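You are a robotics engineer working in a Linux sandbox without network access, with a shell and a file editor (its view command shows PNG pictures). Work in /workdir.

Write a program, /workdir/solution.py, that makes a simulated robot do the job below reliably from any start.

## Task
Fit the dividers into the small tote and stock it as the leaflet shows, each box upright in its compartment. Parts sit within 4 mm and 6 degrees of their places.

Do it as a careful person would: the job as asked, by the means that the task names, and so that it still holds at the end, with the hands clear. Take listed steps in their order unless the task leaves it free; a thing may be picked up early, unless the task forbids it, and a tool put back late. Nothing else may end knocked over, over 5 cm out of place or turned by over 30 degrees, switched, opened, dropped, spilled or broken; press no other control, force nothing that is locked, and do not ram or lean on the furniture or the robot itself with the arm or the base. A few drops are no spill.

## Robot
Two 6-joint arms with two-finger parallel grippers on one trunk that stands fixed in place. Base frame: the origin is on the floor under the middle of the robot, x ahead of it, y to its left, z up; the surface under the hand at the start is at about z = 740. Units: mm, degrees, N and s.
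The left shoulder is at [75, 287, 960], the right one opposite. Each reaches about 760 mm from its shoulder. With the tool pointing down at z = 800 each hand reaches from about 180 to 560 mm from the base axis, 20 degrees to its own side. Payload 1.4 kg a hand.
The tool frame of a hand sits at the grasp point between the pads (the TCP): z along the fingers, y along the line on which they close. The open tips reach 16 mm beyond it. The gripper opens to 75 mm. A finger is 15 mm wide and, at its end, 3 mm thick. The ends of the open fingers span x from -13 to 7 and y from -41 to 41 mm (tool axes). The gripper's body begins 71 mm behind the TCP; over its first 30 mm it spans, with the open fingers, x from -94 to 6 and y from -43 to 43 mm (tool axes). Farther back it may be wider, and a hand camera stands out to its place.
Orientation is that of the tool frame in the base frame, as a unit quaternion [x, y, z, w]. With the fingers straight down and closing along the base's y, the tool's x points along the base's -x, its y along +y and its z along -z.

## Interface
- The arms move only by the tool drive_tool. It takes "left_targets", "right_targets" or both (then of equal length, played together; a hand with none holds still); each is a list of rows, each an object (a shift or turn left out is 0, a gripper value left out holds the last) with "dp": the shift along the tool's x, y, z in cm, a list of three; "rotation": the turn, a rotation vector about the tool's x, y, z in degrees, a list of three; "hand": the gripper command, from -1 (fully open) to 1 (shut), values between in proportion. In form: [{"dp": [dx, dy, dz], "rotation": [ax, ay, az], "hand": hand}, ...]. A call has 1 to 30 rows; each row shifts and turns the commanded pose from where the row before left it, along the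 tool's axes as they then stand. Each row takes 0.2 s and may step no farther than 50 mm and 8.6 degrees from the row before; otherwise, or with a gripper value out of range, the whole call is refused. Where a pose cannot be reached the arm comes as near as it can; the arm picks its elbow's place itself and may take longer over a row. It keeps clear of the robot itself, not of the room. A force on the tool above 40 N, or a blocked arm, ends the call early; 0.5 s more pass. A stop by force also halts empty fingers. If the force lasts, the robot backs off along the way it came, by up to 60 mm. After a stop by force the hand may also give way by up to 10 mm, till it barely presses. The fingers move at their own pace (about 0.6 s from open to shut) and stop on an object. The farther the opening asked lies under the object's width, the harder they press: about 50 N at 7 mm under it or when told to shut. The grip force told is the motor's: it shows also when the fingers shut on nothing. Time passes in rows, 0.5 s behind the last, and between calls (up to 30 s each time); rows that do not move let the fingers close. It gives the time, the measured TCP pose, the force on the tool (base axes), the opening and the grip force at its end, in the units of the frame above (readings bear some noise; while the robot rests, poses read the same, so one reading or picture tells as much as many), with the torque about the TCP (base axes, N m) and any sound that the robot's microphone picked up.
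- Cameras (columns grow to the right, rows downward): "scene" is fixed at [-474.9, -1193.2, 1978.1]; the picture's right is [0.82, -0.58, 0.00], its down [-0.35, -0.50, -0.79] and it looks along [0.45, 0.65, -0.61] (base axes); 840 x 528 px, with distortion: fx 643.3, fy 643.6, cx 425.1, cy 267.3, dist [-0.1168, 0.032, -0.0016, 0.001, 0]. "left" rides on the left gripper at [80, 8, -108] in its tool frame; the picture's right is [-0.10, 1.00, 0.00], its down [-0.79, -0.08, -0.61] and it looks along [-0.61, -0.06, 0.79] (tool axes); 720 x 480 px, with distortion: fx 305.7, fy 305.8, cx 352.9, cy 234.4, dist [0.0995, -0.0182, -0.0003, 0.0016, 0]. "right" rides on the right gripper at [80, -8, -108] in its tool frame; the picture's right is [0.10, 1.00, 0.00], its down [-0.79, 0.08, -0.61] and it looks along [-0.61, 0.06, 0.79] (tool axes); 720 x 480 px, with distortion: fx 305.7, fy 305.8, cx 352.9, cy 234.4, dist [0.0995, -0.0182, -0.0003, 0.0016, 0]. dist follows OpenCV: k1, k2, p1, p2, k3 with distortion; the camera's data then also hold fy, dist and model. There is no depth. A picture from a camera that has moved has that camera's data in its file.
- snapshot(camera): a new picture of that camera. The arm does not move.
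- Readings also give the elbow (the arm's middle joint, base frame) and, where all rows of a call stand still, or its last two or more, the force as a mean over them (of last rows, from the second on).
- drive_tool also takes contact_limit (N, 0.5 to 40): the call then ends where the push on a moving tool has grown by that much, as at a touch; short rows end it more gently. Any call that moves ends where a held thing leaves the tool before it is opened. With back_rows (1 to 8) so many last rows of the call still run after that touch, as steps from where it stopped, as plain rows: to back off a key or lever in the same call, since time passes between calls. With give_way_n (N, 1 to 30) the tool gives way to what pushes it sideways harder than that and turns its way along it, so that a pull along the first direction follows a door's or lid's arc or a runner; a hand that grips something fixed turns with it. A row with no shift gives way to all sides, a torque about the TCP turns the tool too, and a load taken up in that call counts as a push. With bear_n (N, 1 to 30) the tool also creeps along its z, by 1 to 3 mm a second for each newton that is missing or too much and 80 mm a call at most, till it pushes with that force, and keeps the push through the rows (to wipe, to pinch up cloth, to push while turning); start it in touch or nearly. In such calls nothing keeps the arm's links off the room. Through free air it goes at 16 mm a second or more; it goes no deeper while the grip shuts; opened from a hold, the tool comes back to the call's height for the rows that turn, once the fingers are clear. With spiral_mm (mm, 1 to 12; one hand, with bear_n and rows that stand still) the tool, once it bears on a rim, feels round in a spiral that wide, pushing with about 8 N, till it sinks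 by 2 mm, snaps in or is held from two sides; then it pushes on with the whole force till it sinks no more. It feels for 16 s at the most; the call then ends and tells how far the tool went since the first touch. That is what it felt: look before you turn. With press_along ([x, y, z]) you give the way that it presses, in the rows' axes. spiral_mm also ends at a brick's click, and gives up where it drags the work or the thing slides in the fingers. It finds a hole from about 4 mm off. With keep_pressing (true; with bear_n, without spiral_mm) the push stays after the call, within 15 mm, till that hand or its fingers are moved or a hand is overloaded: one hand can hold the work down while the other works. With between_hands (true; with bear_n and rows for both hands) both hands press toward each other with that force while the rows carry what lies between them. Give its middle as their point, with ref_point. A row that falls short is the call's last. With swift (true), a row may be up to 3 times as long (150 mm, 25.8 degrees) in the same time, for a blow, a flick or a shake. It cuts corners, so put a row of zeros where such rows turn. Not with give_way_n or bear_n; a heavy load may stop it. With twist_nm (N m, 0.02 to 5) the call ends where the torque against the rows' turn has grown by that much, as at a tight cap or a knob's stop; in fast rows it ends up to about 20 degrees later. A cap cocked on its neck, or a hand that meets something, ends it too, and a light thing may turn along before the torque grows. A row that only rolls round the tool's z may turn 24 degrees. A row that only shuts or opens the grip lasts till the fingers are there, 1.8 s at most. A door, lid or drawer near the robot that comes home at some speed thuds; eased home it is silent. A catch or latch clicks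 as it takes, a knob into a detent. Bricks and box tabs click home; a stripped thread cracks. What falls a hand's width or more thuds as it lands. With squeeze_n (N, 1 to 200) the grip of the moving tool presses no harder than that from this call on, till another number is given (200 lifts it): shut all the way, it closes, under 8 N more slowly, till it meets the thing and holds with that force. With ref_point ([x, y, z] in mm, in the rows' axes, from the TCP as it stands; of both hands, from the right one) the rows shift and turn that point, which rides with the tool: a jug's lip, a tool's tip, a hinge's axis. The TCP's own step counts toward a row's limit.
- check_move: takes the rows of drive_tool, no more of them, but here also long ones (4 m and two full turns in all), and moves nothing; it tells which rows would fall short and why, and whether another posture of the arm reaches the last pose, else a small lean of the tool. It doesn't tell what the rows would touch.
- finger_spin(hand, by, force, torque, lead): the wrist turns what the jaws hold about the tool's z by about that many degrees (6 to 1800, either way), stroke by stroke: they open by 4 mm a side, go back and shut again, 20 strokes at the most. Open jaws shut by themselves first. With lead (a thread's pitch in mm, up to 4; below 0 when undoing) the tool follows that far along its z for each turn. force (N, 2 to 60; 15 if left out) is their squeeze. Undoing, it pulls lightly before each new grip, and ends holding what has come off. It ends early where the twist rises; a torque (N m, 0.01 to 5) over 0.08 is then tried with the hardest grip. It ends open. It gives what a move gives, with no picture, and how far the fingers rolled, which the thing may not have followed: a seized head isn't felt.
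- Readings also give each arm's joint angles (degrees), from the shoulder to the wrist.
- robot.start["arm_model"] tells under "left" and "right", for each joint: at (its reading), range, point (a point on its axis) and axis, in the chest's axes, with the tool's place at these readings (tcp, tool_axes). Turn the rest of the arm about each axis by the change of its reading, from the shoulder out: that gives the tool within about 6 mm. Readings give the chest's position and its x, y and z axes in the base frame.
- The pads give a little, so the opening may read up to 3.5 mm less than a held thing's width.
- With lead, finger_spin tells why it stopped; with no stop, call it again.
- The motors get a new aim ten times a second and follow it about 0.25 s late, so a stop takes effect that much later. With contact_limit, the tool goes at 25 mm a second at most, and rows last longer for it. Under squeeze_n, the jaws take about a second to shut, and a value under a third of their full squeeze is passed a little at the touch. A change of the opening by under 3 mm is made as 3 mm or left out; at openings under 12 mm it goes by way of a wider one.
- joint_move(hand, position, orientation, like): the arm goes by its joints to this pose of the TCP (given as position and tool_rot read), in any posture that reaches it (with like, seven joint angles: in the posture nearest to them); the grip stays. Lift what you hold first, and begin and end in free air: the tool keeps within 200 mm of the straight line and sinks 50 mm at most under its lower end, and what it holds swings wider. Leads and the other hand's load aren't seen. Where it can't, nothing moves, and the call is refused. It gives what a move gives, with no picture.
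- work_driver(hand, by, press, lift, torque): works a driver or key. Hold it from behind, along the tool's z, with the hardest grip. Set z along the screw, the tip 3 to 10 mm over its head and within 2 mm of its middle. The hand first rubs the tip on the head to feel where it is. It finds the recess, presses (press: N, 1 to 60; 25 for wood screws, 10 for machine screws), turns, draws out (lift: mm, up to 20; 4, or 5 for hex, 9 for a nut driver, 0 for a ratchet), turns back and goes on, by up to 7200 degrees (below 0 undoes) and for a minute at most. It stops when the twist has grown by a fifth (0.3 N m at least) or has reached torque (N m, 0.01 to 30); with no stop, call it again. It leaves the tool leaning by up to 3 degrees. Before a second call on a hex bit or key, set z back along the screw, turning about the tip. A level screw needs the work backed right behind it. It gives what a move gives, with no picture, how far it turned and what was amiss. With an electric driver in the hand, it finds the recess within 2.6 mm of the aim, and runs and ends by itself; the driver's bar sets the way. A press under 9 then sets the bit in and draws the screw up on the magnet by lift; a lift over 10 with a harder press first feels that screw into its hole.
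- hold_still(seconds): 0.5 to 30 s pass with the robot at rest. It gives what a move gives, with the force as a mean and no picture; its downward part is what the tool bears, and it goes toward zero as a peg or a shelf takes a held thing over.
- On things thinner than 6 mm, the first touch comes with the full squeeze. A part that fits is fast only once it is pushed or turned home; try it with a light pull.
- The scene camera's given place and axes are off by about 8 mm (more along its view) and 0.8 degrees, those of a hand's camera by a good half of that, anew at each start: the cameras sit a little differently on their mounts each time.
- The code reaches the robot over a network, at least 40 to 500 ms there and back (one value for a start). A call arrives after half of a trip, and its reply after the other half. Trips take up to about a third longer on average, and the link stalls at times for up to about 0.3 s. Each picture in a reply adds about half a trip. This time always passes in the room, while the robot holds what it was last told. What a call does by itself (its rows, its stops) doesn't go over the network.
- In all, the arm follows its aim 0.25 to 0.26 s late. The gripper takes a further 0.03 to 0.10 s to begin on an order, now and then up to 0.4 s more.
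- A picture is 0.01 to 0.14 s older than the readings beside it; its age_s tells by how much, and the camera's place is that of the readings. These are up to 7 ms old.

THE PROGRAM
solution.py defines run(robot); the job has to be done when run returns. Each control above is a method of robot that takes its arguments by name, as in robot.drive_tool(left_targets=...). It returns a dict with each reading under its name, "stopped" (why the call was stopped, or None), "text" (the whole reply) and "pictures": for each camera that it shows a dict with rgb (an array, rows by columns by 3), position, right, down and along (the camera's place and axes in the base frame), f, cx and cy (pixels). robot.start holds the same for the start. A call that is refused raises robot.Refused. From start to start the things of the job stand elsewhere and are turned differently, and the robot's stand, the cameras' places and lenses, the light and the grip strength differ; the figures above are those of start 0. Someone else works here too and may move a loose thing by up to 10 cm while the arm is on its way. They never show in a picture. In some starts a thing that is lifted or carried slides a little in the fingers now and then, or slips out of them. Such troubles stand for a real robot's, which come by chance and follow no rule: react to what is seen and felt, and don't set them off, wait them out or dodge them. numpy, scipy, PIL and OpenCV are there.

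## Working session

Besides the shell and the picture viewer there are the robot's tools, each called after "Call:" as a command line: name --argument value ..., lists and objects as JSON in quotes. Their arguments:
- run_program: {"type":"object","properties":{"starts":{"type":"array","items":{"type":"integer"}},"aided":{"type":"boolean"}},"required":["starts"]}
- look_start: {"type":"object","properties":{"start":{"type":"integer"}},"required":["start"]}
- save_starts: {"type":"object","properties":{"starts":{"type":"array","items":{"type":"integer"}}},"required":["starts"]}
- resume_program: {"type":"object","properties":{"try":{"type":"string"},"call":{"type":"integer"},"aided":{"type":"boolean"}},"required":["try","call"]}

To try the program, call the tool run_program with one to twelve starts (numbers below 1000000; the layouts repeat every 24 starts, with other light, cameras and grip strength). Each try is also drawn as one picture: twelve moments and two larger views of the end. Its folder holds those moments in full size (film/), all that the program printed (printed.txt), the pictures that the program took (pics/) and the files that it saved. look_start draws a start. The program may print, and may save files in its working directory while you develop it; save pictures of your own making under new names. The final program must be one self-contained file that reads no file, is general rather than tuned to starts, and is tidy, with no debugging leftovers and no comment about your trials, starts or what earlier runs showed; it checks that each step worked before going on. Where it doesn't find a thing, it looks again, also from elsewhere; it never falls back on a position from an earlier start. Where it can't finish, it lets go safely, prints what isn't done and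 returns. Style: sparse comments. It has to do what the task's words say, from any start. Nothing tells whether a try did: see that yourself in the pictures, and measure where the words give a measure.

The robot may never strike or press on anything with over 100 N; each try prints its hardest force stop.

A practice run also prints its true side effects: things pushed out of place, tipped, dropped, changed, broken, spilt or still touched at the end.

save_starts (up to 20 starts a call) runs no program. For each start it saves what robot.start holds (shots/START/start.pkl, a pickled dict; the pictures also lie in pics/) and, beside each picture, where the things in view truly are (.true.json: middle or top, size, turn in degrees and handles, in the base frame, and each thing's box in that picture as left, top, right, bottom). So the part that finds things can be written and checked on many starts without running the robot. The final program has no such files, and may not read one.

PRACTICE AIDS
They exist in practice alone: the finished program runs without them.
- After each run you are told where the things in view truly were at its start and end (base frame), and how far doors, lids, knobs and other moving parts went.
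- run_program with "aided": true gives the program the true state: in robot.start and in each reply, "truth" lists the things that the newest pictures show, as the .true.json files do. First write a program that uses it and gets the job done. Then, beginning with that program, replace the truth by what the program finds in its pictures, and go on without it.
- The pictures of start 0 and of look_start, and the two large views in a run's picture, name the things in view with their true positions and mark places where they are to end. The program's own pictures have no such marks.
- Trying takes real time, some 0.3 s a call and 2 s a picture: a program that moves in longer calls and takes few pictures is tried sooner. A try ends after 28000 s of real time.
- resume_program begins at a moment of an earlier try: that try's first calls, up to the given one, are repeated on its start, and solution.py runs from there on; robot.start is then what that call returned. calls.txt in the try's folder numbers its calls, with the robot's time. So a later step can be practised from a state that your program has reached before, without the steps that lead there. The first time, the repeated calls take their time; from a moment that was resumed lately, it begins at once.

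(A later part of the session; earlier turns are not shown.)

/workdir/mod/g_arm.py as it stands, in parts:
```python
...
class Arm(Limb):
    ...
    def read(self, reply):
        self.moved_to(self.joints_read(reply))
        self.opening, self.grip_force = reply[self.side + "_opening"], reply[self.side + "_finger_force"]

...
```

Call:
run_program --starts '[2,4,9,19,12]' --aided true

```text
start 2: the program ran to its end; ended at 2618 s after 1424 calls; force stops 0; side effects: none; picture: runs/016_start2/film.png
truly, at the start (base frame, mm): small tote middle [528.0, 96.0, 775.0], turned -95.0 degrees; long divider middle [298.0, 194.0, 776.0], turned -108.0 degrees; long divider middle [340.0, 180.0, 776.0], turned -108.0 degrees; short divider middle [488.0, 389.0, 776.0], turned -77.0 degrees; short divider middle [531.0, 399.0, 776.0], turned -77.0 degrees; short divider middle [573.0, 409.0, 776.0], turned -77.0 degrees; candle bulb box middle [471.0, -211.0, 788.0], turned -179.0 degrees; candle bulb box middle [378.0, 392.0, 788.0], turned 147.0 degrees; gauze box middle [696.0, -220.0, 787.0], turned 68.0 degrees; loose tea box middle [285.0, -128.0, 786.0], turned 155.0 degrees; hand cream box middle [590.0, -158.0, 784.0], turned -11.0 degrees; ear plug box middle [302.0, -242.0, 783.0], turned 121.0 degrees; loose tea box middle [394.0, 529.0, 786.0], turned -85.0 degrees; hand cream box middle [581.0, -363.0, 784.0], turned 54.0 degrees; ear plug box middle [308.0, -344.0, 783.0], turned 135.0 degrees; small battery box middle [391.0, -296.0, 782.0], turned 7.0 degrees
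truly, at the end (base frame, mm): small tote middle [531.0, 98.0, 775.0], turned -94.0 degrees; long divider middle [563.0, 95.0, 774.0], turned -94.0 degrees; long divider middle [498.0, 100.0, 774.0], turned -94.0 degrees; short divider middle [531.0, 97.0, 774.0], turned -4.0 degrees; short divider middle [536.0, 172.0, 774.0], turned -4.0 degrees; short divider middle [525.0, 23.0, 774.0], turned -4.0 degrees; candle bulb box middle [601.0, 130.0, 792.0], turned -94.0 degrees; candle bulb box middle [606.0, 203.0, 792.0], turned 86.0 degrees; gauze box middle [592.0, 55.0, 791.0], turned 85.0 degrees; loose tea box middle [583.0, -19.0, 790.0], turned 86.0 degrees; hand cream box middle [539.0, 208.0, 788.0], turned -4.0 degrees; ear plug box middle [533.0, 135.0, 787.0], turned 176.0 degrees; loose tea box middle [522.0, -11.0, 790.0], turned -95.0 degrees; hand cream box middle [247.0, -92.0, 784.0], turned 95.0 degrees; ear plug box middle [474.0, 212.0, 787.0], turned 86.0 degrees; small battery box middle [391.0, -296.0, 782.0], turned 7.0 degrees
solution.py:1023: RuntimeWarning: Mean of empty slice.
  self.notes.append(("try", thing.kind, to_twist(thing.pose()).round(), *np.round([share, worst, count, tinted[shown].mean()], 2)))
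  ret = ret.dtype.type(ret / rcount)
the purple box cannot be brought to its place in this hold
the red box does not go down to its place
the red box does not go down to its place
the red box does not go down to its place
the red box does not go down to its place
the red box does not go down to its place
Not in place: blue, red, orange, purple, green, green
pictures 525 calls 1424 sim 2618.3 real 1776

start 4: the program ran to its end; ended at 2746 s after 1360 calls; force stops 0; side effects: none; picture: runs/016_start4/film.png
truly, at the start (base frame, mm): small tote middle [488.0, 36.0, 775.0], turned -81.0 degrees; long divider middle [245.0, 18.0, 776.0], turned -103.0 degrees; long divider middle [288.0, 8.0, 776.0], turned -103.0 degrees; short divider middle [371.0, 404.0, 776.0], turned -122.0 degrees; short divider middle [408.0, 381.0, 776.0], turned -122.0 degrees; short divider middle [445.0, 357.0, 776.0], turned -122.0 degrees; candle bulb box middle [565.0, -236.0, 788.0], turned -49.0 degrees; candle bulb box middle [283.0, 212.0, 788.0], turned -78.0 degrees; gauze box middle [402.0, -441.0, 787.0], turned -119.0 degrees; loose tea box middle [625.0, -347.0, 786.0], turned 84.0 degrees; hand cream box middle [291.0, -447.0, 784.0], turned 174.0 degrees; ear plug box middle [223.0, -296.0, 783.0], turned -162.0 degrees; loose tea box middle [610.0, 392.0, 786.0], turned 159.0 degrees; hand cream box middle [719.0, -222.0, 784.0], turned 112.0 degrees; ear plug box middle [348.0, -350.0, 783.0], turned -155.0 degrees; small battery box middle [429.0, -286.0, 782.0], turned -12.0 degrees
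truly, at the end (base frame, mm): small tote middle [488.0, 38.0, 775.0], turned -81.0 degrees; long divider middle [520.0, 44.0, 774.0], turned -81.0 degrees; long divider middle [455.0, 34.0, 774.0], turned -81.0 degrees; short divider middle [487.0, 39.0, 774.0], turned 9.0 degrees; short divider middle [476.0, 112.0, 774.0], turned -171.0 degrees; short divider middle [499.0, -35.0, 774.0], turned -172.0 degrees; candle bulb box middle [544.0, 87.0, 792.0], turned -82.0 degrees; candle bulb box middle [536.0, 159.0, 792.0], turned 9.0 degrees; gauze box middle [558.0, 12.0, 791.0], turned -81.0 degrees; loose tea box middle [568.0, -60.0, 790.0], turned 98.0 degrees; hand cream box middle [471.0, 148.0, 788.0], turned -171.0 degrees; ear plug box middle [418.0, 65.0, 787.0], turned -172.0 degrees; loose tea box middle [502.0, -69.0, 790.0], turned -171.0 degrees; hand cream box middle [405.0, 139.0, 788.0], turned 99.0 degrees; ear plug box middle [481.0, 74.0, 787.0], turned -81.0 degrees; small battery box middle [439.0, -79.0, 786.0], turned -81.0 degrees
the red box is not where it was
right arm: stopped in row 6 (right hand): the held thing left the tool; the commanded pose is now the measured one
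solution.py:1023: RuntimeWarning: Mean of empty slice.
  self.notes.append(("try", thing.kind, to_twist(thing.pose()).round(), *np.round([share, worst, count, tinted[shown].mean()], 2)))
  ret = ret.dtype.type(ret / rcount)
the short divider does not go into its slots
the red box does not go down to its place
the orange box does not go down to its place
The tote is divided and stocked.
pictures 522 calls 1360 sim 2745.4 real 1849

start 9: the program ran to its end; ended at 1396 s after 791 calls; force stops 0; side effects: none; picture: runs/016_start9/film.png
truly, at the start (base frame, mm): small tote middle [496.0, -121.0, 775.0], turned -89.0 degrees; long divider middle [300.0, -51.0, 776.0], turned -89.0 degrees; long divider middle [344.0, -50.0, 776.0], turned -89.0 degrees; short divider middle [527.0, 206.0, 776.0], turned -82.0 degrees; short divider middle [571.0, 212.0, 776.0], turned -82.0 degrees; short divider middle [614.0, 218.0, 776.0], turned -82.0 degrees; candle bulb box middle [473.0, -489.0, 788.0], turned -141.0 degrees; candle bulb box middle [437.0, 221.0, 788.0], turned -126.0 degrees; gauze box middle [376.0, -369.0, 787.0], turned 31.0 degrees; loose tea box middle [638.0, -601.0, 786.0], turned 95.0 degrees; hand cream box middle [510.0, -575.0, 784.0], turned -10.0 degrees; ear plug box middle [597.0, -373.0, 783.0], turned 108.0 degrees; loose tea box middle [292.0, 238.0, 786.0], turned -149.0 degrees; hand cream box middle [285.0, -347.0, 784.0], turned -55.0 degrees; ear plug box middle [683.0, -529.0, 783.0], turned -95.0 degrees; small battery box middle [496.0, -362.0, 782.0], turned -84.0 degrees
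truly, at the end (base frame, mm): small tote middle [497.0, -120.0, 775.0], turned -89.0 degrees; long divider middle [530.0, -120.0, 774.0], turned 91.0 degrees; long divider middle [464.0, -121.0, 774.0], turned -89.0 degrees; short divider middle [496.0, -47.0, 774.0], turned 1.0 degrees; short divider middle [498.0, -195.0, 774.0], turned -179.0 degrees; short divider middle [497.0, -121.0, 774.0], turned 1.0 degrees; candle bulb box middle [561.0, -82.0, 792.0], turned -179.0 degrees; candle bulb box middle [561.0, -8.0, 792.0], turned -179.0 degrees; gauze box middle [562.0, -157.0, 791.0], turned 1.0 degrees; loose tea box middle [497.0, -232.0, 790.0], turned 91.0 degrees; hand cream box middle [429.0, -9.0, 788.0], turned 1.0 degrees; ear plug box middle [496.0, -83.0, 787.0], turned 91.0 degrees; loose tea box middle [564.0, -231.0, 790.0], turned 91.0 degrees; hand cream box middle [494.0, -9.0, 788.0], turned 1.0 degrees; ear plug box middle [429.0, -84.0, 787.0], turned -89.0 degrees; small battery box middle [432.0, -233.0, 786.0], turned -89.0 degrees
the short divider has slipped
the short divider has slipped
The tote is divided and stocked.
pictures 317 calls 791 sim 1396.3 real 964

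start 19: the program ran to its end; ended at 1761 s after 787 calls; force stops 0; side effects: st bulb0 is still touched; picture: runs/016_start19/film.png
truly, at the start (base frame, mm): small tote middle [508.0, 55.0, 775.0], turned -87.0 degrees; long divider middle [288.0, 99.0, 776.0], turned -101.0 degrees; long divider middle [331.0, 91.0, 776.0], turned -101.0 degrees; short divider middle [492.0, 343.0, 776.0], turned -94.0 degrees; short divider middle [536.0, 340.0, 776.0], turned -94.0 degrees; short divider middle [580.0, 338.0, 776.0], turned -94.0 degrees; candle bulb box middle [548.0, -413.0, 788.0], turned -133.0 degrees; candle bulb box middle [401.0, 440.0, 788.0], turned 57.0 degrees; gauze box middle [766.0, -335.0, 787.0], turned 40.0 degrees; loose tea box middle [444.0, -492.0, 786.0], turned 18.0 degrees; hand cream box middle [291.0, -263.0, 784.0], turned -1.0 degrees; ear plug box middle [500.0, -317.0, 783.0], turned 101.0 degrees; loose tea box middle [698.0, 345.0, 786.0], turned 51.0 degrees; hand cream box middle [550.0, -233.0, 784.0], turned 39.0 degrees; ear plug box middle [340.0, -142.0, 783.0], turned 107.0 degrees; small battery box middle [289.0, -480.0, 782.0], turned -46.0 degrees
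truly, at the end (base frame, mm): small tote middle [519.0, 52.0, 775.0], turned -89.0 degrees; long divider middle [551.0, 54.0, 774.0], turned -88.0 degrees; long divider middle [485.0, 52.0, 774.0], turned -88.0 degrees; short divider middle [518.0, 52.0, 774.0], turned 1.0 degrees; short divider middle [516.0, 127.0, 774.0], turned 1.0 degrees; short divider middle [520.0, -22.0, 774.0], turned -179.0 degrees; candle bulb box middle [209.0, -60.0, 784.0], turned -55.0 degrees; candle bulb box middle [401.0, 440.0, 788.0], turned 57.0 degrees; gauze box middle [766.0, -336.0, 787.0], turned 38.0 degrees; loose tea box middle [444.0, -492.0, 786.0], turned 18.0 degrees; hand cream box middle [291.0, -263.0, 784.0], turned -1.0 degrees; ear plug box middle [500.0, -317.0, 783.0], turned 101.0 degrees; loose tea box middle [698.0, 345.0, 786.0], turned 51.0 degrees; hand cream box middle [550.0, -233.0, 784.0], turned 39.0 degrees; ear plug box middle [340.0, -142.0, 783.0], turned 107.0 degrees; small battery box middle [289.0, -480.0, 782.0], turned -46.0 degrees
not found: pink
solution.py:1023: RuntimeWarning: Mean of empty slice.
  self.notes.append(("try", thing.kind, to_twist(thing.pose()).round(), *np.round([share, worst, count, tinted[shown].mean()], 2)))
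  ret = ret.dtype.type(ret / rcount)
the long divider is not where it was
the short divider is not seen at its place
the pink box is not seen at its place
the blue box is not seen at its place
the pink box is not seen at its place
the pink box is not in the grip
the pink box is not seen at its place
the pink box is not seen at its place
the pink box is not seen at its place
the pink box is not seen at its place
Not in place: blue, blue, pink, red, orange, purple, red, orange, purple, green, green
pictures 349 calls 787 sim 1761.3 real 1306

start 12: the program ran to its end; ended at 1267 s after 598 calls; force stops 0; side effects: none; picture: runs/016_start12/film.png
truly, at the start (base frame, mm): small tote middle [535.0, -99.0, 775.0], turned -82.0 degrees; long divider middle [283.0, -121.0, 776.0], turned -89.0 degrees; long divider middle [327.0, -120.0, 776.0], turned -89.0 degrees; short divider middle [552.0, 197.0, 776.0], turned -101.0 degrees; short divider middle [595.0, 188.0, 776.0], turned -101.0 degrees; short divider middle [638.0, 179.0, 776.0], turned -101.0 degrees; candle bulb box middle [391.0, -461.0, 788.0], turned 127.0 degrees; candle bulb box middle [348.0, 110.0, 788.0], turned -130.0 degrees; gauze box middle [596.0, -469.0, 787.0], turned -102.0 degrees; loose tea box middle [336.0, -563.0, 786.0], turned 27.0 degrees; hand cream box middle [575.0, -327.0, 784.0], turned 87.0 degrees; ear plug box middle [691.0, -391.0, 783.0], turned -179.0 degrees; loose tea box middle [449.0, 148.0, 786.0], turned -164.0 degrees; hand cream box middle [425.0, -323.0, 784.0], turned -102.0 degrees; ear plug box middle [299.0, -473.0, 783.0], turned -156.0 degrees; small battery box middle [553.0, -559.0, 782.0], turned 100.0 degrees
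truly, at the end (base frame, mm): small tote middle [535.0, -98.0, 775.0], turned -82.0 degrees; long divider middle [568.0, -94.0, 774.0], turned -82.0 degrees; long divider middle [503.0, -103.0, 774.0], turned 98.0 degrees; short divider middle [525.0, -25.0, 774.0], turned 8.0 degrees; short divider middle [535.0, -99.0, 774.0], turned 9.0 degrees; short divider middle [628.0, 194.0, 776.0], turned -84.0 degrees; candle bulb box middle [391.0, -461.0, 788.0], turned 127.0 degrees; candle bulb box middle [348.0, 110.0, 788.0], turned -130.0 degrees; gauze box middle [596.0, -469.0, 787.0], turned -102.0 degrees; loose tea box middle [336.0, -563.0, 786.0], turned 27.0 degrees; hand cream box middle [575.0, -327.0, 784.0], turned 87.0 degrees; ear plug box middle [691.0, -391.0, 783.0], turned -179.0 degrees; loose tea box middle [449.0, 148.0, 786.0], turned -164.0 degrees; hand cream box middle [425.0, -323.0, 784.0], turned -102.0 degrees; ear plug box middle [299.0, -473.0, 783.0], turned -156.0 degrees; small battery box middle [553.0, -559.0, 782.0], turned 100.0 degrees
the long divider does not go into its slots
the short divider is not where it was
no way is found to fill the place of a short one
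no way is found to fill the place of a short one
no way is found to fill the place of a short one
no way is found to fill the place of a short one
no way is found to fill the place of a short one
no way is found to fill the place of a short one
no way is found to fill the place of a short one
no way is found to fill the place of a short one
Not in place: short, blue, blue, pink, red, orange, purple, red, orange, purple, green, green
pictures 264 calls 598 sim 1267.1 real 990
```

```bash
cd /workdir && cat tmp/lg.sh && for s in 2 4 9 12 19; do echo == $s; grep -E "level|HANDOVER|RETRY|MISHAP|SOUND|CORRECT|DRAG" runs/016_start$s/log.txt | cut -c1-130 | head -${N:-28}; done
```

```text
#!/bin/bash
# lg.sh run from to
awk -v a=${2:-0} -v b=${3:-9999} '{n=substr($0,2,3)+0; if(substr($0,1,1)!="[" || (n>=a&&n<=b)) print}' /workdir/runs/$1/log.txt | cut -c1-${W:-190}
== 2
[ 31] level 2.5 [ 0.69 -1.15  6.95  0.71 -0.72 10.43]
[ 39] level 4 [ 0.59 -0.15  1.96  0.61  0.51  4.51]
[ 71] level 2.5 [-0.81  0.44 -6.82 -0.79  0.53 -2.99]
[ 97] level 2.5 [  0.49   0.74 -12.09   0.51   0.64  -9.63]
[124] level 2.5 [-2.53  1.62  0.16 -2.14  1.63 12.36]
[134] level 4 [10.57 -2.07 11.47 10.63 -2.39  6.62]
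[144] level 6 [  1.02   2.39 -10.15   1.09   2.15  -4.9 ]
[174] level 2.5 [ 1.1   1.68 -4.39  1.1   1.05 -3.61]
[260] CORRECT blue 2.82 [ 2.94  0.17 -1.08 -0.26  0.03 -0.2 ]
[267] CORRECT blue 2.33 [ 5.05 -0.45 -0.99  0.11  0.04  0.18]
[309] RETRY the purple box cannot be brought to its place in this hold
[310] RETRY the purple box cannot be brought to its place in this hold
[311] RETRY the purple box cannot be brought to its place in this hold
[311] MISHAP the purple box cannot be brought to its place in this hold
[338] CORRECT purple 6.58 [ 3.56  0.4  -0.63 -0.06  0.11 -0.6 ]
[363] RETRY the red box does not go down to its place
[369] RETRY the red box does not go down to its place
[375] RETRY the red box does not go down to its place
[375] MISHAP the red box does not go down to its place
[394] RETRY the red box does not go down to its place
[400] RETRY the red box does not go down to its place
[406] RETRY the red box does not go down to its place
[406] MISHAP the red box does not go down to its place
[428] RETRY the red box does not go down to its place
[434] RETRY the red box does not go down to its place
[440] RETRY the red box does not go down to its place
[440] MISHAP the red box does not go down to its place
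[450] CORRECT blue inf [-2.88 17.33 -0.99  0.09 -0.03  5.06]
== 4
[ 29] level 2.5 [ 1.21 -0.19 -6.58  1.23 -0.27 -3.15]
[ 57] level 2.5 [ 0.1   0.15 -4.52  0.11  0.48 -2.38]
[ 81] level 2.5 [ 1.65  0.51 -1.32  1.67  1.07  1.31]
[107] level 2.5 [ 1.62 -0.08 -5.58  1.63  0.72 -3.99]
[133] level 2.5 [ 1.5   0.52 -2.52  1.51  0.12 -0.84]
[215] CORRECT red 9.16 [ 1.17  0.81 -0.8   0.11 -0.16 -7.88]
[217] MISHAP the red box is not where it was
[231] SOUND ['heard: thud']
[231] RETRY right arm: stopped in row 6 (right hand): the held thing left the tool; the commanded pose is now the measured one
[231] MISHAP right arm: stopped in row 6 (right hand): the held thing left the tool; the commanded pose is now the measured one
[246] CORRECT blue 1.0 [ 0.6  -3.62 -0.84  0.13 -0.15 -0.14]
[252] CORRECT short inf [ 0.04 -1.68  4.82  1.15 -0.04 -0.12]
[254] CORRECT blue 2.25 [ 1.64 -3.15 -0.8  -0.15 -0.17 -0.08]
[262] CORRECT short 6.39 [ 1.47 -3.61  1.57  1.05  0.4  -0.04]
[278] level 2.5 [ 0.48 -0.85 -6.34  0.5  -1.19 -4.16]
[282] RETRY the short divider does not go into its slots
[301] level 2.5 [ 3.58 -1.76 -5.44  3.59 -1.32 -3.81]
[305] RETRY the short divider does not go into its slots
[320] level 2.5 [4.14 1.13 1.75 4.14 0.96 2.04]
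[324] RETRY the short divider does not go into its slots
[324] MISHAP the short divider does not go into its slots
[325] HANDOVER [ 53.22  26.19  92.    30.79  73.4  -35.59] [  65.     -0.     23.59 -170.7     0.     57.11]
[340] level 2.5 [ 3.18  0.54 -1.72  3.19  0.2  -0.69]
[344] RETRY the short divider does not go into its slots
[361] level 2.5 [ 2.73  2.21 -3.28  2.73  1.44 -1.65]
[377] CORRECT blue 1.01 [ 1.5   2.31 -0.68  0.   -0.11 -0.9 ]
[384] CORRECT blue 2.25 [ 2.77  1.12 -0.78  0.05 -0.05  0.16]
[391] CORRECT red 10.47 [ 1.22 -2.59 -0.8   0.1  -0.17  0.16]
== 9
[ 37] level 2.5 [ 0.02  0.55 -2.5   0.04 -0.23  0.84]
[ 59] level 2.5 [ 1.18  0.35 -5.04  1.19  0.22 -2.07]
[ 67] DRAG short left 4.69 [ -2.     0.    23.81   0.   170.     0.  ] [528.68 190.33 776.01]
[ 77] RETRY the short divider has slipped
[ 78] HANDOVER [ 35.8   -7.9  126.19  35.67  66.77 -34.22] [  58.     -0.     23.99 -173.87    0.     46.59]
[ 81] RETRY the short divider has slipped
[ 84] RETRY the short divider has slipped
[ 84] MISHAP the short divider has slipped
[ 87] RETRY the short divider has slipped
[ 90] RETRY the short divider has slipped
[ 93] RETRY the short divider has slipped
[ 93] MISHAP the short divider has slipped
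[ 95] HANDOVER [ 46.64   3.12 138.81 -22.48  52.87 -21.9 ] [   9.     -0.     23.59 -170.7     0.     57.11]
[ 97] RETRY the short divider is not where it was
[ 98] HANDOVER [ 46.7    3.73 111.57  44.93  58.33 -59.63] [  58.     -0.     24.15 -177.27    0.     31.26]
[101] RETRY the short divider is not where it was
[102] HANDOVER [ 20.68 -20.58 148.5   17.21  49.53 -39.04] [  58.     -0.     23.99 -173.87    0.     46.59]
[119] level 2.5 [ 0.64 -1.58 -2.41  0.64 -1.   -0.69]
[144] RETRY the short divider does not go into its slots
[159] level 2.5 [ 1.33  2.7  -8.45  1.35  2.72 -6.01]
[182] level 2.5 [ 0.99  1.54 -6.22  1.    2.47 -3.82]
[212] CORRECT blue 4.92 [ 2.77 -0.04 -0.66  0.09  0.03 -0.29]
[249] CORRECT red 5.44 [ 3.42  1.64 -0.52 -0.   -0.2  -0.03]
== 12
[ 21] RETRY the long divider does not go into its slots
[ 23] HANDOVER [ 51.13   1.27 139.67 -32.51  84.04 -30.02] [  60.      0.     23.99   -0.   -150.     -0.  ]
[ 27] RETRY the long divider is not where it was
[ 28] HANDOVER [ 50.27   9.81 119.64  -2.89  95.7  -24.47] [  60.      0.     23.99   -0.   -150.     -0.  ]
[ 33] HANDOVER [ 31.4   -2.94 109.1   34.29  70.25  91.42] [-80.     0.    23.59   0.   143.     0.  ]
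[ 52] RETRY the long divider does not go into its slots
[ 52] MISHAP the long divider does not go into its slots
[ 53] HANDOVER [ 51.87  14.04 103.78  14.3   72.45 -43.19] [  60.      0.     23.99   -0.   -150.     -0.  ]
[ 58] HANDOVER [26.51 33.72 77.58 32.15 53.16 73.23] [-80.     0.    23.59   0.   143.     0.  ]
[ 85] level 2.5 [-0.27  1.72  5.09 -0.25  0.01  8.4 ]
[ 93] level 4 [-0.49  3.88  8.66 -0.46  4.15 13.11]
[103] level 6 [-0.17  0.93  3.6  -0.11 -1.38  9.  ]
[103] RETRY the long divider stays on the rim
[118] level 2.5 [0.74 1.02 1.64 0.76 1.23 5.24]
[146] level 2.5 [ 0.03 -0.56 -7.33  0.08 -0.24 -1.85]
[154] DRAG short left 10.41 [ -2.   0.  23.   0. 180.   0.] [516.07 189.37 775.98]
[175] level 2.5 [ 0.42 -1.08  3.94  0.44  0.2   6.57]
[183] level 4 [ 2.99 -3.49 11.82  3.   -3.54 14.23]
[193] level 6 [ 3.6  -3.32 12.12  3.62 -4.12 14.33]
[193] RETRY the short divider stays on the rim
[212] level 2.5 [0.05 0.05 1.33 0.07 1.58 3.25]
[224] MISHAP the short divider is not where it was
[243] level 2.5 [ 9.13 -5.05 11.29  9.2  -6.07  6.1 ]
[253] level 4 [  1.12   2.98 -12.32   1.15   3.06  -8.68]
[263] MISHAP no way is found to fill the place of a short one
[264] MISHAP no way is found to fill the place of a short one
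[264] MISHAP no way is found to fill the place of a short one
[264] MISHAP no way is found to fill the place of a short one
== 19
[ 32] MISHAP not found: pink
[ 66] level 2.5 [ 1.29  0.27 -1.42  1.32  0.62  2.91]
[ 81] MISHAP the long divider is not where it was
[100] level 2.5 [ 0.86 -0.07 -6.36  0.89 -0.24 -2.07]
[110] MISHAP the short divider is not seen at its place
[127] RETRY the short divider does not go into its slots
[140] RETRY the short divider does not go into its slots
[157] level 2.5 [ 1.72 -2.06  3.02  1.72 -2.63  4.59]
[183] RETRY the short divider does not go into its slots
[200] level 2.5 [-0.08  1.65 -1.42 -0.07  1.95  0.53]
[231] level 2.5 [-2.22  1.85 -4.67 -2.17  1.68 -0.38]
[242] CORRECT short 0.26 [-0.26 -0.62  3.92  0.04 -0.44  0.34]
[267] level 2.5 [ 0.1  -0.94  1.85  0.11 -1.48  3.97]
[271] RETRY the short divider does not go into its slots
[291] level 2.5 [-5.8   1.17 14.06 -5.78  1.53 11.85]
[301] level 4 [ 0.76 -3.8  -0.74  0.8  -5.5   2.6 ]
[313] MISHAP the pink box is not seen at its place
[316] MISHAP the blue box is not seen at its place
[331] MISHAP the pink box is not seen at its place
[336] MISHAP the pink box is not in the grip
[339] MISHAP the pink box is not seen at its place
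[342] MISHAP the pink box is not seen at its place
[346] MISHAP the pink box is not seen at its place
[349] MISHAP the pink box is not seen at its place
```

```bash
cd /workdir && W=210 tmp/lg.sh 016_start19 1 36 | grep -v "review\| try" | cut -c1-170 | head -70
```

```text
[  1]   see r 4.8 pur1.00 ora1.00 red1.00
[  1]         new purple [ 329. -146.  783.] 0.84 0.65 111.0 1.0 0.22 True
[  1]         new orange [ 541. -224.  784.] 0.72 0.59 114.0 1.0 0.4 True
[  1]         new red [ 455. -491.  786.] 0.75 0.6 114.0 1.0 0.3 True
[  2]   see l 2.1 blu1.00 tot1.00
[  2]         new blue [400. 447. 788.] 0.87 0.75 117.0 1.0 0.26 True
[  2]         new tote [521.  66. 775.] 0.79 0.77 157.0 0.51 0.35 True
[  3]   see r 3.1 ora0.74 tot0.77 lea1.00
[  3]         new leaflet [709. 230. 868.] 0.94 0.94 89.0 0.29 0.42 True
[  4]   see r 1.7 
[  5]   see r 2.7 pur0.70 ora0.04 red0.79 tot0.00 pur1.00 ora1.00
[  5]         new purple [ 488. -303.  783.] 0.71 0.57 111.0 1.0 0.28 True
[  5]         new orange [ 272. -256.  784.] 0.76 0.5 114.0 1.0 0.27 True
[  6]   see r 1.4 
[  7]   see l 3.5 blu0.85 tot0.85 lea0.10 red1.00 sho1.00
[  7]         new red [691. 362. 786.] 0.85 0.69 114.0 1.0 0.25 True
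[  7]         new short [484. 356. 776.] 0.8 0.54 140.0 1.0 0.53 True
[  8]   see l 1.7 blu0.85 tot0.99 red0.86 sho0.83 lea1.00 sho1.00 sho1.00
[  8]         new leaflet [704.  10. 868.] 1.0 1.0 117.0 0.33 0.27 True
[  8]         new short [572. 352. 776.] 0.94 0.93 144.0 0.96 0.33 True
[  8]         new short [528. 354. 776.] 0.88 0.75 153.0 1.0 0.34 True
[  9]   see l 3.7 pur0.88 red0.92 tot0.98 pur0.36 ora0.77 sho0.87 sho0.65
[ 10]   see l 1.3 pur0.25 tot0.95 red0.94 sho0.95 lea1.00 sho0.85 sho0.77 lon1.00
[ 10]         new long [327. 100. 776.] 0.93 0.93 199.0 1.0 0.51 True
[ 11]   see r 3.5 red0.23 ora0.40 ora0.19 pur0.14
[ 12]   see r 0.6 
[ 13]   see l 0.2 
[ 14]   see r 0.9 
[ 15]   see r 1.2 
[ 16]   see l 0.4 blu0.95 red0.98 sho0.85 lea1.00 sho0.70 sho0.77
[ 17]   see l 0.5 pur0.94 ora0.89 lon0.95 lon1.00
[ 17]         new long [282. 111. 776.] 0.94 0.86 204.0 1.0 0.51 True
[ 18]   see l 1.1 blu0.76 tot1.00 ora0.56 ora0.67 sho0.91 lea0.91 sho0.90 sho0.80 lon0.82 pur0.82 lon0.94 gre1.00
[ 18]         new green [ 645. -195.  782.] 0.84 0.69 111.0 1.0 0.26 True
[ 19]   see r 2.0 
[ 20]   see r 0.8 red0.75
[ 21]   see r 1.0 red0.98 lon0.00 gre1.00
[ 21]         new green [ 284. -480.  782.] 0.98 0.94 86.0 1.0 0.19 True
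[ 22]   see r 0.8 red0.69 gre0.43
[ 23]   see r 3.5 ora0.64 lea0.00 pur0.78 red0.20 gre0.26
[ 24]   see l 1.1 pur0.91 tot0.98 ora0.91 ora0.94 lea1.00 lon0.93 pur0.68 lon0.93 gre0.81 red0.80 blu1.00
[ 24]         new blue [ 544. -404.  788.] 0.94 0.9 84.0 1.0 0.39 True
[ 25]   see r 4.5 ora0.00 lea0.10 pur0.25 gre0.03 blu0.14
[ 26]   see l 0.8 blu0.97 tot0.87 red0.86 sho0.83 lea1.00 sho0.96 sho0.88 lon0.73 lon0.88
[ 27]   see r 4.4 pur0.09 gre0.00 ora0.50
[ 28]   see r 5.7 pur0.20 tot0.74 ora0.77 lea0.96 lon0.07 lon0.08 pur0.95 gre0.30 ora0.15
[ 29]   see r 5.0 lea0.20 red0.05 pur0.24 gre0.22 ora0.13
[ 30]   see r 2.2 ora0.97 gre0.27 red0.24 blu0.74
[ 31]   see r 3.6 lea0.00 pur0.38 gre0.05 ora0.14 red0.00
[ 32]   see l 0.6 blu0.88 red1.00 sho0.91 sho0.80 sho0.81 lon0.85
[ 32] MISHAP not found: pink
[ 33]   see r 5.1 lea0.16 blu0.21 pur0.44 gre0.14 ora0.03
[ 34]   see r 4.0 tot0.60 ora0.84 red0.80 sho0.39 lea0.95 sho0.84 sho0.25 lon0.72 pur0.08 lon0.91 gre0.74 red0.94 pur0.80 blu0.83 gre0.32 ora0.96
[ 35]   see r 3.7 lea0.88 red0.12 pur0.12 blu0.22 ora0.76 gre0.13
[ 36]   see r 2.3 lea0.84 gre0.82 red0.80 ora0.18 pur0.94 blu0.89
```

```bash
cd /workdir && W=170 tmp/lg.sh 016_start19 309 338 | grep -v " top " | head -80
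```

```text
[309]   see l 1.0 sho*1.00 lon0.94 red0.87 sho0.91 sho0.86 lon0.97 tot0.93
[309]         review red 0.55 0.4 114 0.87 0.74 [-1.8 -0.3  0.   0.   0.   0.4] True
[309] steer 0.5 [ 0.25  0.15 -1.44 -0.07  0.24  0.15]
[309] ends (-2, 0, 0) [0.76 0.46 1.75 0.76 0.02 0.96]
[309] home [ 0.76  0.46 -0.25  0.76  0.02 -1.04]
[310]   see l 0.5 sho0.98 lon0.95 lea1.00 red0.92 sho0.89 sho0.79 gre0.27 lon0.96 tot0.74
[311]   see r 0.4 blu0.95 sho0.69 lon0.96 lea1.00 red0.73 sho0.71 sho0.81 pur0.96 lon0.94 tot0.83
[311]         review red 0.5 0.0 66 0.73 0.63 [4.9 2.  0.  0.  0.  0.1] True
[311] SEATED [ 0.77  0.46 -0.29  0.77  0.16 -0.69]
[311] MOVE pink right 52.0 [  0.     0.    35.56  17.1  107.98 -12.2 ] [ 762.41 -327.54  786.49   -0.49   -0.11   40.87] [ 480. -160.  787.] False
[312]   see r 1.7 pin0.07 lea0.04
[312]         review pink 0.07 0.05 55 0.07 0.05 [-0.  0. -0.  0.  0. -0.] False
[312]         review pink 0.07 0.05 55 0.07 0.05 [-0.  0. -0.  0.  0. -0.] False
[312]         review leaflet 0.04 0.02 101 0.04 0.02 [-0. -0.  0.  0.  0. -0.] False
[312]         review leaflet 0.04 0.02 101 0.04 0.02 [-0. -0.  0.  0.  0. -0.] False
[313]   see r 1.7 pin0.05 lea0.08
[313]         review pink 0.05 0.05 55 0.05 0.05 [-0.  0. -0.  0.  0. -0.] False
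[313]         review pink 0.05 0.05 55 0.74 0.5 [  0.4 -10.6  16.4  -2.   -0.7  -5.5] False
[313]         review leaflet 0.08 0.06 101 0.08 0.06 [-0. -0.  0.  0.  0. -0.] False
[313]         review leaflet 0.08 0.06 101 0.08 0.06 [-0. -0.  0.  0.  0. -0.] False
[313] MISHAP the pink box is not seen at its place
[314]   see r 1.4 blu0.67 red0.24 pur0.59 lea0.95 ora0.90 gre0.80 pur0.73 pin1.00
[314]         review purple 0.59 0.55 111 0.59 0.55 [ 0. -0.  0.  0.  0.  0.] False
[314]         review purple 0.59 0.55 111 0.59 0.55 [ 0. -0.  0.  0.  0.  0.] False
[314]         review orange 0.65 0.5 60 0.9 0.85 [-0.6  0.2  0.   0.   0.  -0.3] True
[314]         review green 0.14 0.08 111 0.14 0.08 [-0.  0.  0.  0.  0. -0.] False
[314]         review green 0.14 0.08 111 0.8 0.75 [-25.    7.    0.    0.    0.  -19.8] True
[314]         new pink [ 770. -331.  787.] 0.77 0.57 117.0 1.0 0.36 True
[314] MOVE blue right 10.42 [  0.     0.    42.15   0.   160.     0.  ] [ 547.61 -410.66  788.      0.     -0.    -43.45] [220. -80. 788.] False
[315]   see r 2.7 blu0.07 red0.23 pin0.05
[315]         review blue 0.07 0.0 90 0.07 0.0 [ 0. -0.  0.  0.  0. -0.] False
[315]         review blue 0.07 0.0 90 0.07 0.0 [ 0. -0.  0.  0.  0. -0.] False
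[315]         review red 0.23 0.0 69 0.23 0.0 [0. 0. 0. 0. 0. 0.] False
[315]         review red 0.23 0.0 69 0.23 0.0 [0. 0. 0. 0. 0. 0.] False
[315]         review pink 0.05 0.0 117 0.05 0.0 [-0.  0.  0. -0.  0.  0.] False
[315]         review pink 0.05 0.0 117 0.05 0.0 [-0.  0.  0. -0.  0.  0.] False
[316]   see r 2.3 pin0.03 blu0.06 red0.16
[316]         review pink 0.03 0.0 117 0.03 0.0 [-0.  0.  0. -0.  0.  0.] False
[316]         review pink 0.03 0.0 117 0.03 0.0 [-0.  0.  0. -0.  0.  0.] False
[316]         review blue 0.06 0.0 90 0.06 0.0 [ 0. -0.  0.  0.  0. -0.] False
[316]         review blue 0.06 0.0 90 0.06 0.0 [ 0. -0.  0.  0.  0. -0.] False
[316]         review red 0.16 0.0 67 0.16 0.0 [0. 0. 0. 0. 0. 0.] False
[316]         review red 0.16 0.0 67 0.16 0.0 [0. 0. 0. 0. 0. 0.] False
[316] MISHAP the blue box is not seen at its place
[317]   see r 0.9 ora0.71 pin0.62 pur0.86 red0.83 blu1.00
[317]         review pink 0.62 0.26 37 0.62 0.26 [-0.  0.  0.  0. -0.  0.] False
[317]         review pink 0.62 0.26 37 0.62 0.26 [-0.  0.  0.  0. -0.  0.] False
[317]         review purple 0.17 0.0 104 0.86 0.71 [-2.4  1.3  0.   0.   0.  -0.2] True
[317]         new blue [ 545. -411.  788.] 0.73 0.61 117.0 1.0 0.18 True
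[317] MOVE blue right 11.44 [  0.     0.    42.15 177.27  -0.    31.26] [ 544.71 -410.71  788.01   -0.01   -0.     46.78] [220. -60. 788.] False
[318]   see r 0.5 gre0.64 ora0.63 ora0.20 pur0.80 red0.85 blu0.83
[319]   see r 0.5 ora0.25 pur0.81 red0.82 blu0.93
[320]   see r 0.4 pur0.83 red0.70 blu0.93
[320] steer 1.02 [-1.72 -0.91  2.55  0.45 -0.22  0.17]
[321]   see r 0.4 pur0.78 red0.65 blu0.93
[321] steer 0.79 [-1.35  0.08  1.97  0.03 -0.1   0.08]
[321] grip 50.5
[322]   see r 0.9 ora0.85 ora0.16 pur0.75 red0.94 blu*0.97
[322]         review orange 0.16 0.17 50 0.16 0.17 [-0.  0.  0.  0.  0. -0.] False
[322]         review orange 0.16 0.17 50 0.16 0.17 [-0.  0.  0.  0.  0. -0.] False
[322] hold 50.5 [   0.97    0.43   39.57    0.23 -159.89    0.29]
[323]   see r 2.5 sho0.92 lon0.86 sho0.71 sho0.99 pur0.82 lon0.99 tot0.91 blu*0.97
[323]         review tote 0.91 0.07 155 0.9 0.0 [-0.1 -0.1  0.   0.   0.  -0. ] False
[323]         review tote 0.91 0.07 155 0.9 0.0 [-0.1 -0.1  0.   0.   0.  -0. ] False
[323] hold 50.5 [   0.99    0.41   39.41    0.22 -159.71    0.29]
[324]   see r 1.8 lon0.95 sho0.54 sho0.54 pur0.55 lon0.98 tot0.37 blu*0.98
[324]         review tote 0.37 0.33 122 0.3 0.05 [ 0.2 -3.2  0.   0.   0.  -0.2] False
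[324]         review tote 0.37 0.33 122 0.62 0.05 [ 0.5 -3.3  0.   0.   0.  -0.3] False
[324]         review short 0.54 0.5 83 0.42 0.41 [ 0. -0. -0. -0. -0.  0.] False
[324]         review short 0.54 0.54 35 0.51 0.51 [-0. -0. -0. -0.  0.  0.] False
[324] steer 1.13 [-2.44  0.08 -0.31  0.16 -0.56  0.01]
[325]   see r 1.6 lon0.98 sho0.53 sho0.51 pur0.53 lon1.00 tot0.37 blu*0.97
[325]         review tote 0.37 0.33 119 0.78 0.17 [ 0.5 -3.3  0.   0.   0.  -0.2] False
[325]         review tote 0.37 0.33 119 0.75 0.17 [ 0.5 -3.3  0.   0.   0.  -0.2] False
[325]         review short 0.53 0.5 83 0.44 0.39 [ 0. -0. -0. -0. -0.  0.] False
[325]         review short 0.51 0.51 37 0.51 0.51 [-0. -0. -0. -0.  0.  0.] False
[325]         review purple 0.53 0.39 30 0.53 0.39 [0. 0. 0. 0. 0. 0.] False
[325]         review purple 0.53 0.39 30 0.53 0.39 [0. 0. 0. 0. 0. 0.] False
[325] steer 0.72 [-1.38  0.75  0.13 -0.02 -0.19 -0.03]
[326]   see r 0.9 lon0.71 sho0.98 sho1.00 pur0.43 lon1.00 blu*0.98 tot0.92
```

```bash
cd /workdir && cat tmp/mm.py; python tmp/mm.py tmp/a.png 3 0.85 runs/016_start19/v00{1,3,4,5,6}.jpg runs/016_start19/v011.jpg
```

```text
import sys,cv2,numpy as np
out=sys.argv[1]; cols=int(sys.argv[2]); sc=float(sys.argv[3])
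ims=[]
for f in sys.argv[4:]:
    im=cv2.imread(f); im=cv2.resize(im,(int(720*sc),int(480*sc)),interpolation=cv2.INTER_CUBIC if sc>1 else cv2.INTER_AREA)
    cv2.putText(im,f.split('/')[-1][:-4],(5,20),0,.6,(0,255,255),1); ims.append(im)
while len(ims)%cols: ims.append(np.zeros_like(ims[0]))
cv2.imwrite(out,np.vstack([np.hstack(ims[i:i+cols]) for i in range(0,len(ims),cols)]))
```

View /workdir/tmp/a.png

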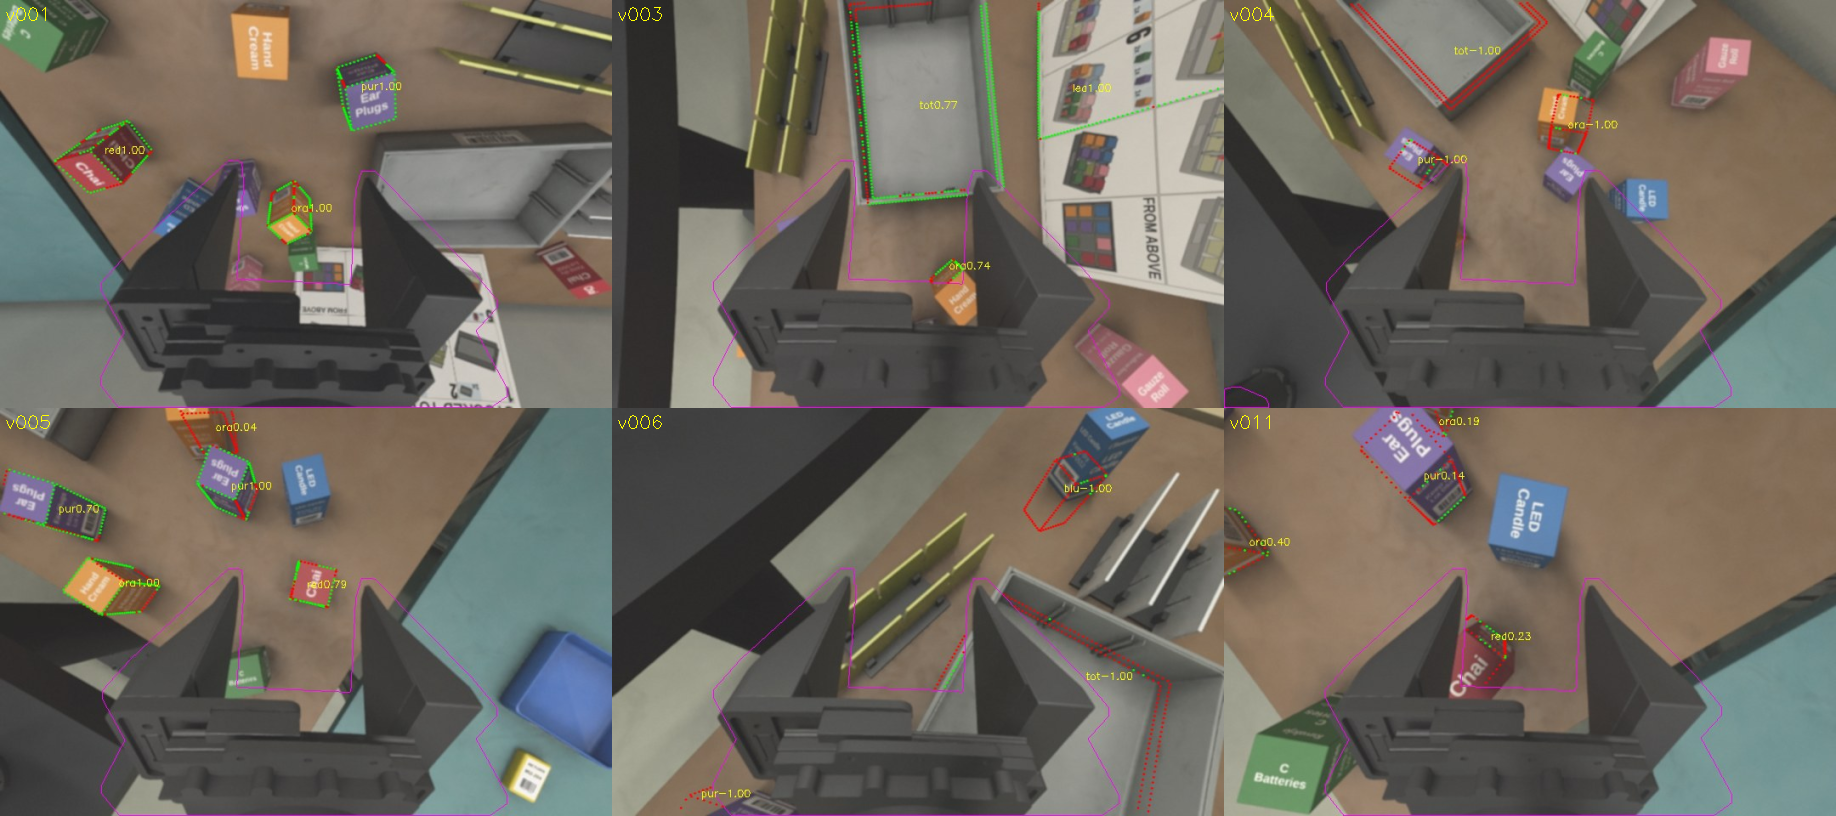

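```bash
cd /workdir && cat > tmp/q.py <<'EOF'
import sys,re,numpy as np
for run in sys.argv[1:]:
    rows=[(int(m[0]),m[1],[float(v) for k,v in re.findall(r'([a-z]{3}\*?)(\d\.\d\d)',m[2]) if k!='lea']) for m in re.findall(r'\[ *(\d+)\]   see (\w) [\d.]+ (.*)',open(f'/workdir/runs/{run}/log.txt').read())]
    for a in 'rl':
        print(run if a=='r' else ' '*len(run),a,*[(lambda v:f"{100*np.mean(v):3.0f}" if v else '  .')([x for n,s,v in rows if s==a and lo<=n<hi for x in v]) for lo,hi in zip([1,6,12]+list(range(20,400,20)),[6,12]+list(range(20,420,20)))])
EOF
python tmp/q.py $(ls runs | grep -E "^01[456]")
```

```text
014_start0 r  94  94  88  92  89  89  88  91  89  91  88  90  89   .   .   .   .   .   .   .   .   .
           l  85  86  85  88  89  84  81  84  82  85  85  83  83   .   .   .   .   .   .   .   .   .
014_start22 r  93  89  88  87  89  89  90  92  90  90  87  89  89  86  85  86  84   .   .   .   .   .
            l  97  86  78  79  86  88  90  89  83   .  90  83  84  80   .   .  83   .   .   .   .   .
014_start5 r  90  91  84  86  85  88  92  90  89  89  87  89  90  89  87  87  86   .   .   .   .   .
           l  97  92  88  87  93  93  92  92  91  89  91  88  86  92   .  86  89   .   .   .   .   .
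015_start11 r  96  94  77  72  89  77  84  86  81  89  93  92  88  83  85  90  87  89   .   .   .   .
            l  95  81  83  86  84  79  75  87  82  89  89  89   .  76  85  86   .  83   .   .   .   .
015_start19 r  93  77  68  72  74  78  81  78  82  83  76  79   .   .   .   .   .   .   .   .   .   .
            l 100  87  84  87  91  89  88  89  89  89   .  90  86   .   .   .   .   .   .   .   .   .
015_start2 r  91  82  82  85  84  87  88  87  88  94   .   .   .   .   .   .   .   .   .   .   .   .
           l 100  91  81  72  87  90  94  92  92  91   .   .   .   .   .   .   .   .   .   .   .   .
015_start3 r  92  91  85  84  83  88  92  90  90  83  89  90  88  90  87  86   .   .   .   .   .   .
           l  85  88   .  89  92  91  93  93  95  94   .  90   .   .   .  93   .   .   .   .   .   .
015_start4 r  90  91  87  88  93  91  92  87  80   .   .   .   .   .   .   .   .   .   .   .   .   .
           l  93  90  92  96  96  95  92  82  85   .   .   .   .   .   .   .   .   .   .   .   .   .
015_start9 r  94  90  90  86  89  88  88  89  91   .   .   .   .   .   .   .   .   .   .   .   .   .
           l  81  88  86  80  80  79  81  81  80   .   .   .   .   .   .   .   .   .   .   .   .   .
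016_start12 r  92  87  89  87  86  89  94  89  89  87  93  89  82  81  85  84   .   .   .   .   .   .
            l  93  93  82  86  72  88  91  93  92  91  89  93  94  79  94  92   .   .   .   .   .   .
016_start19 r  73  24   .  42  52  55  73  71  62  63  65  76  66  61  47  59  77  71  73  67   .   .
            l 100  85  86  87  86  85  84  83  88  91  85  88  88  89  86  87  88  89   .   .   .   .
016_start2 r  89  77  81  81  82  84  92  88  87  87  87  89  86  85   .   .  90  82  77  72  81  85
           l 100  89  81  71  87  89  89  92  92  89  66  85   .  92  85  86  87   .  63  77   .  74
016_start4 r  93  95  85  88  90  92  91  89  89  94  91  90  89  95  85  87  88  86  87  84  85  80
           l  92  89  89  90  86  93  94  96  87  89  92  92  94   .  79  87  92  89  88  86  87  85
016_start9 r  92  95  89  85  91  92  92  89  89  90  92  92  90  91  87  90  90  86   .   .   .   .
           l  81  77  77  76  77  84  82  88  87  93  82  86  85   .   .   .   .  82   .   .   .   .
```

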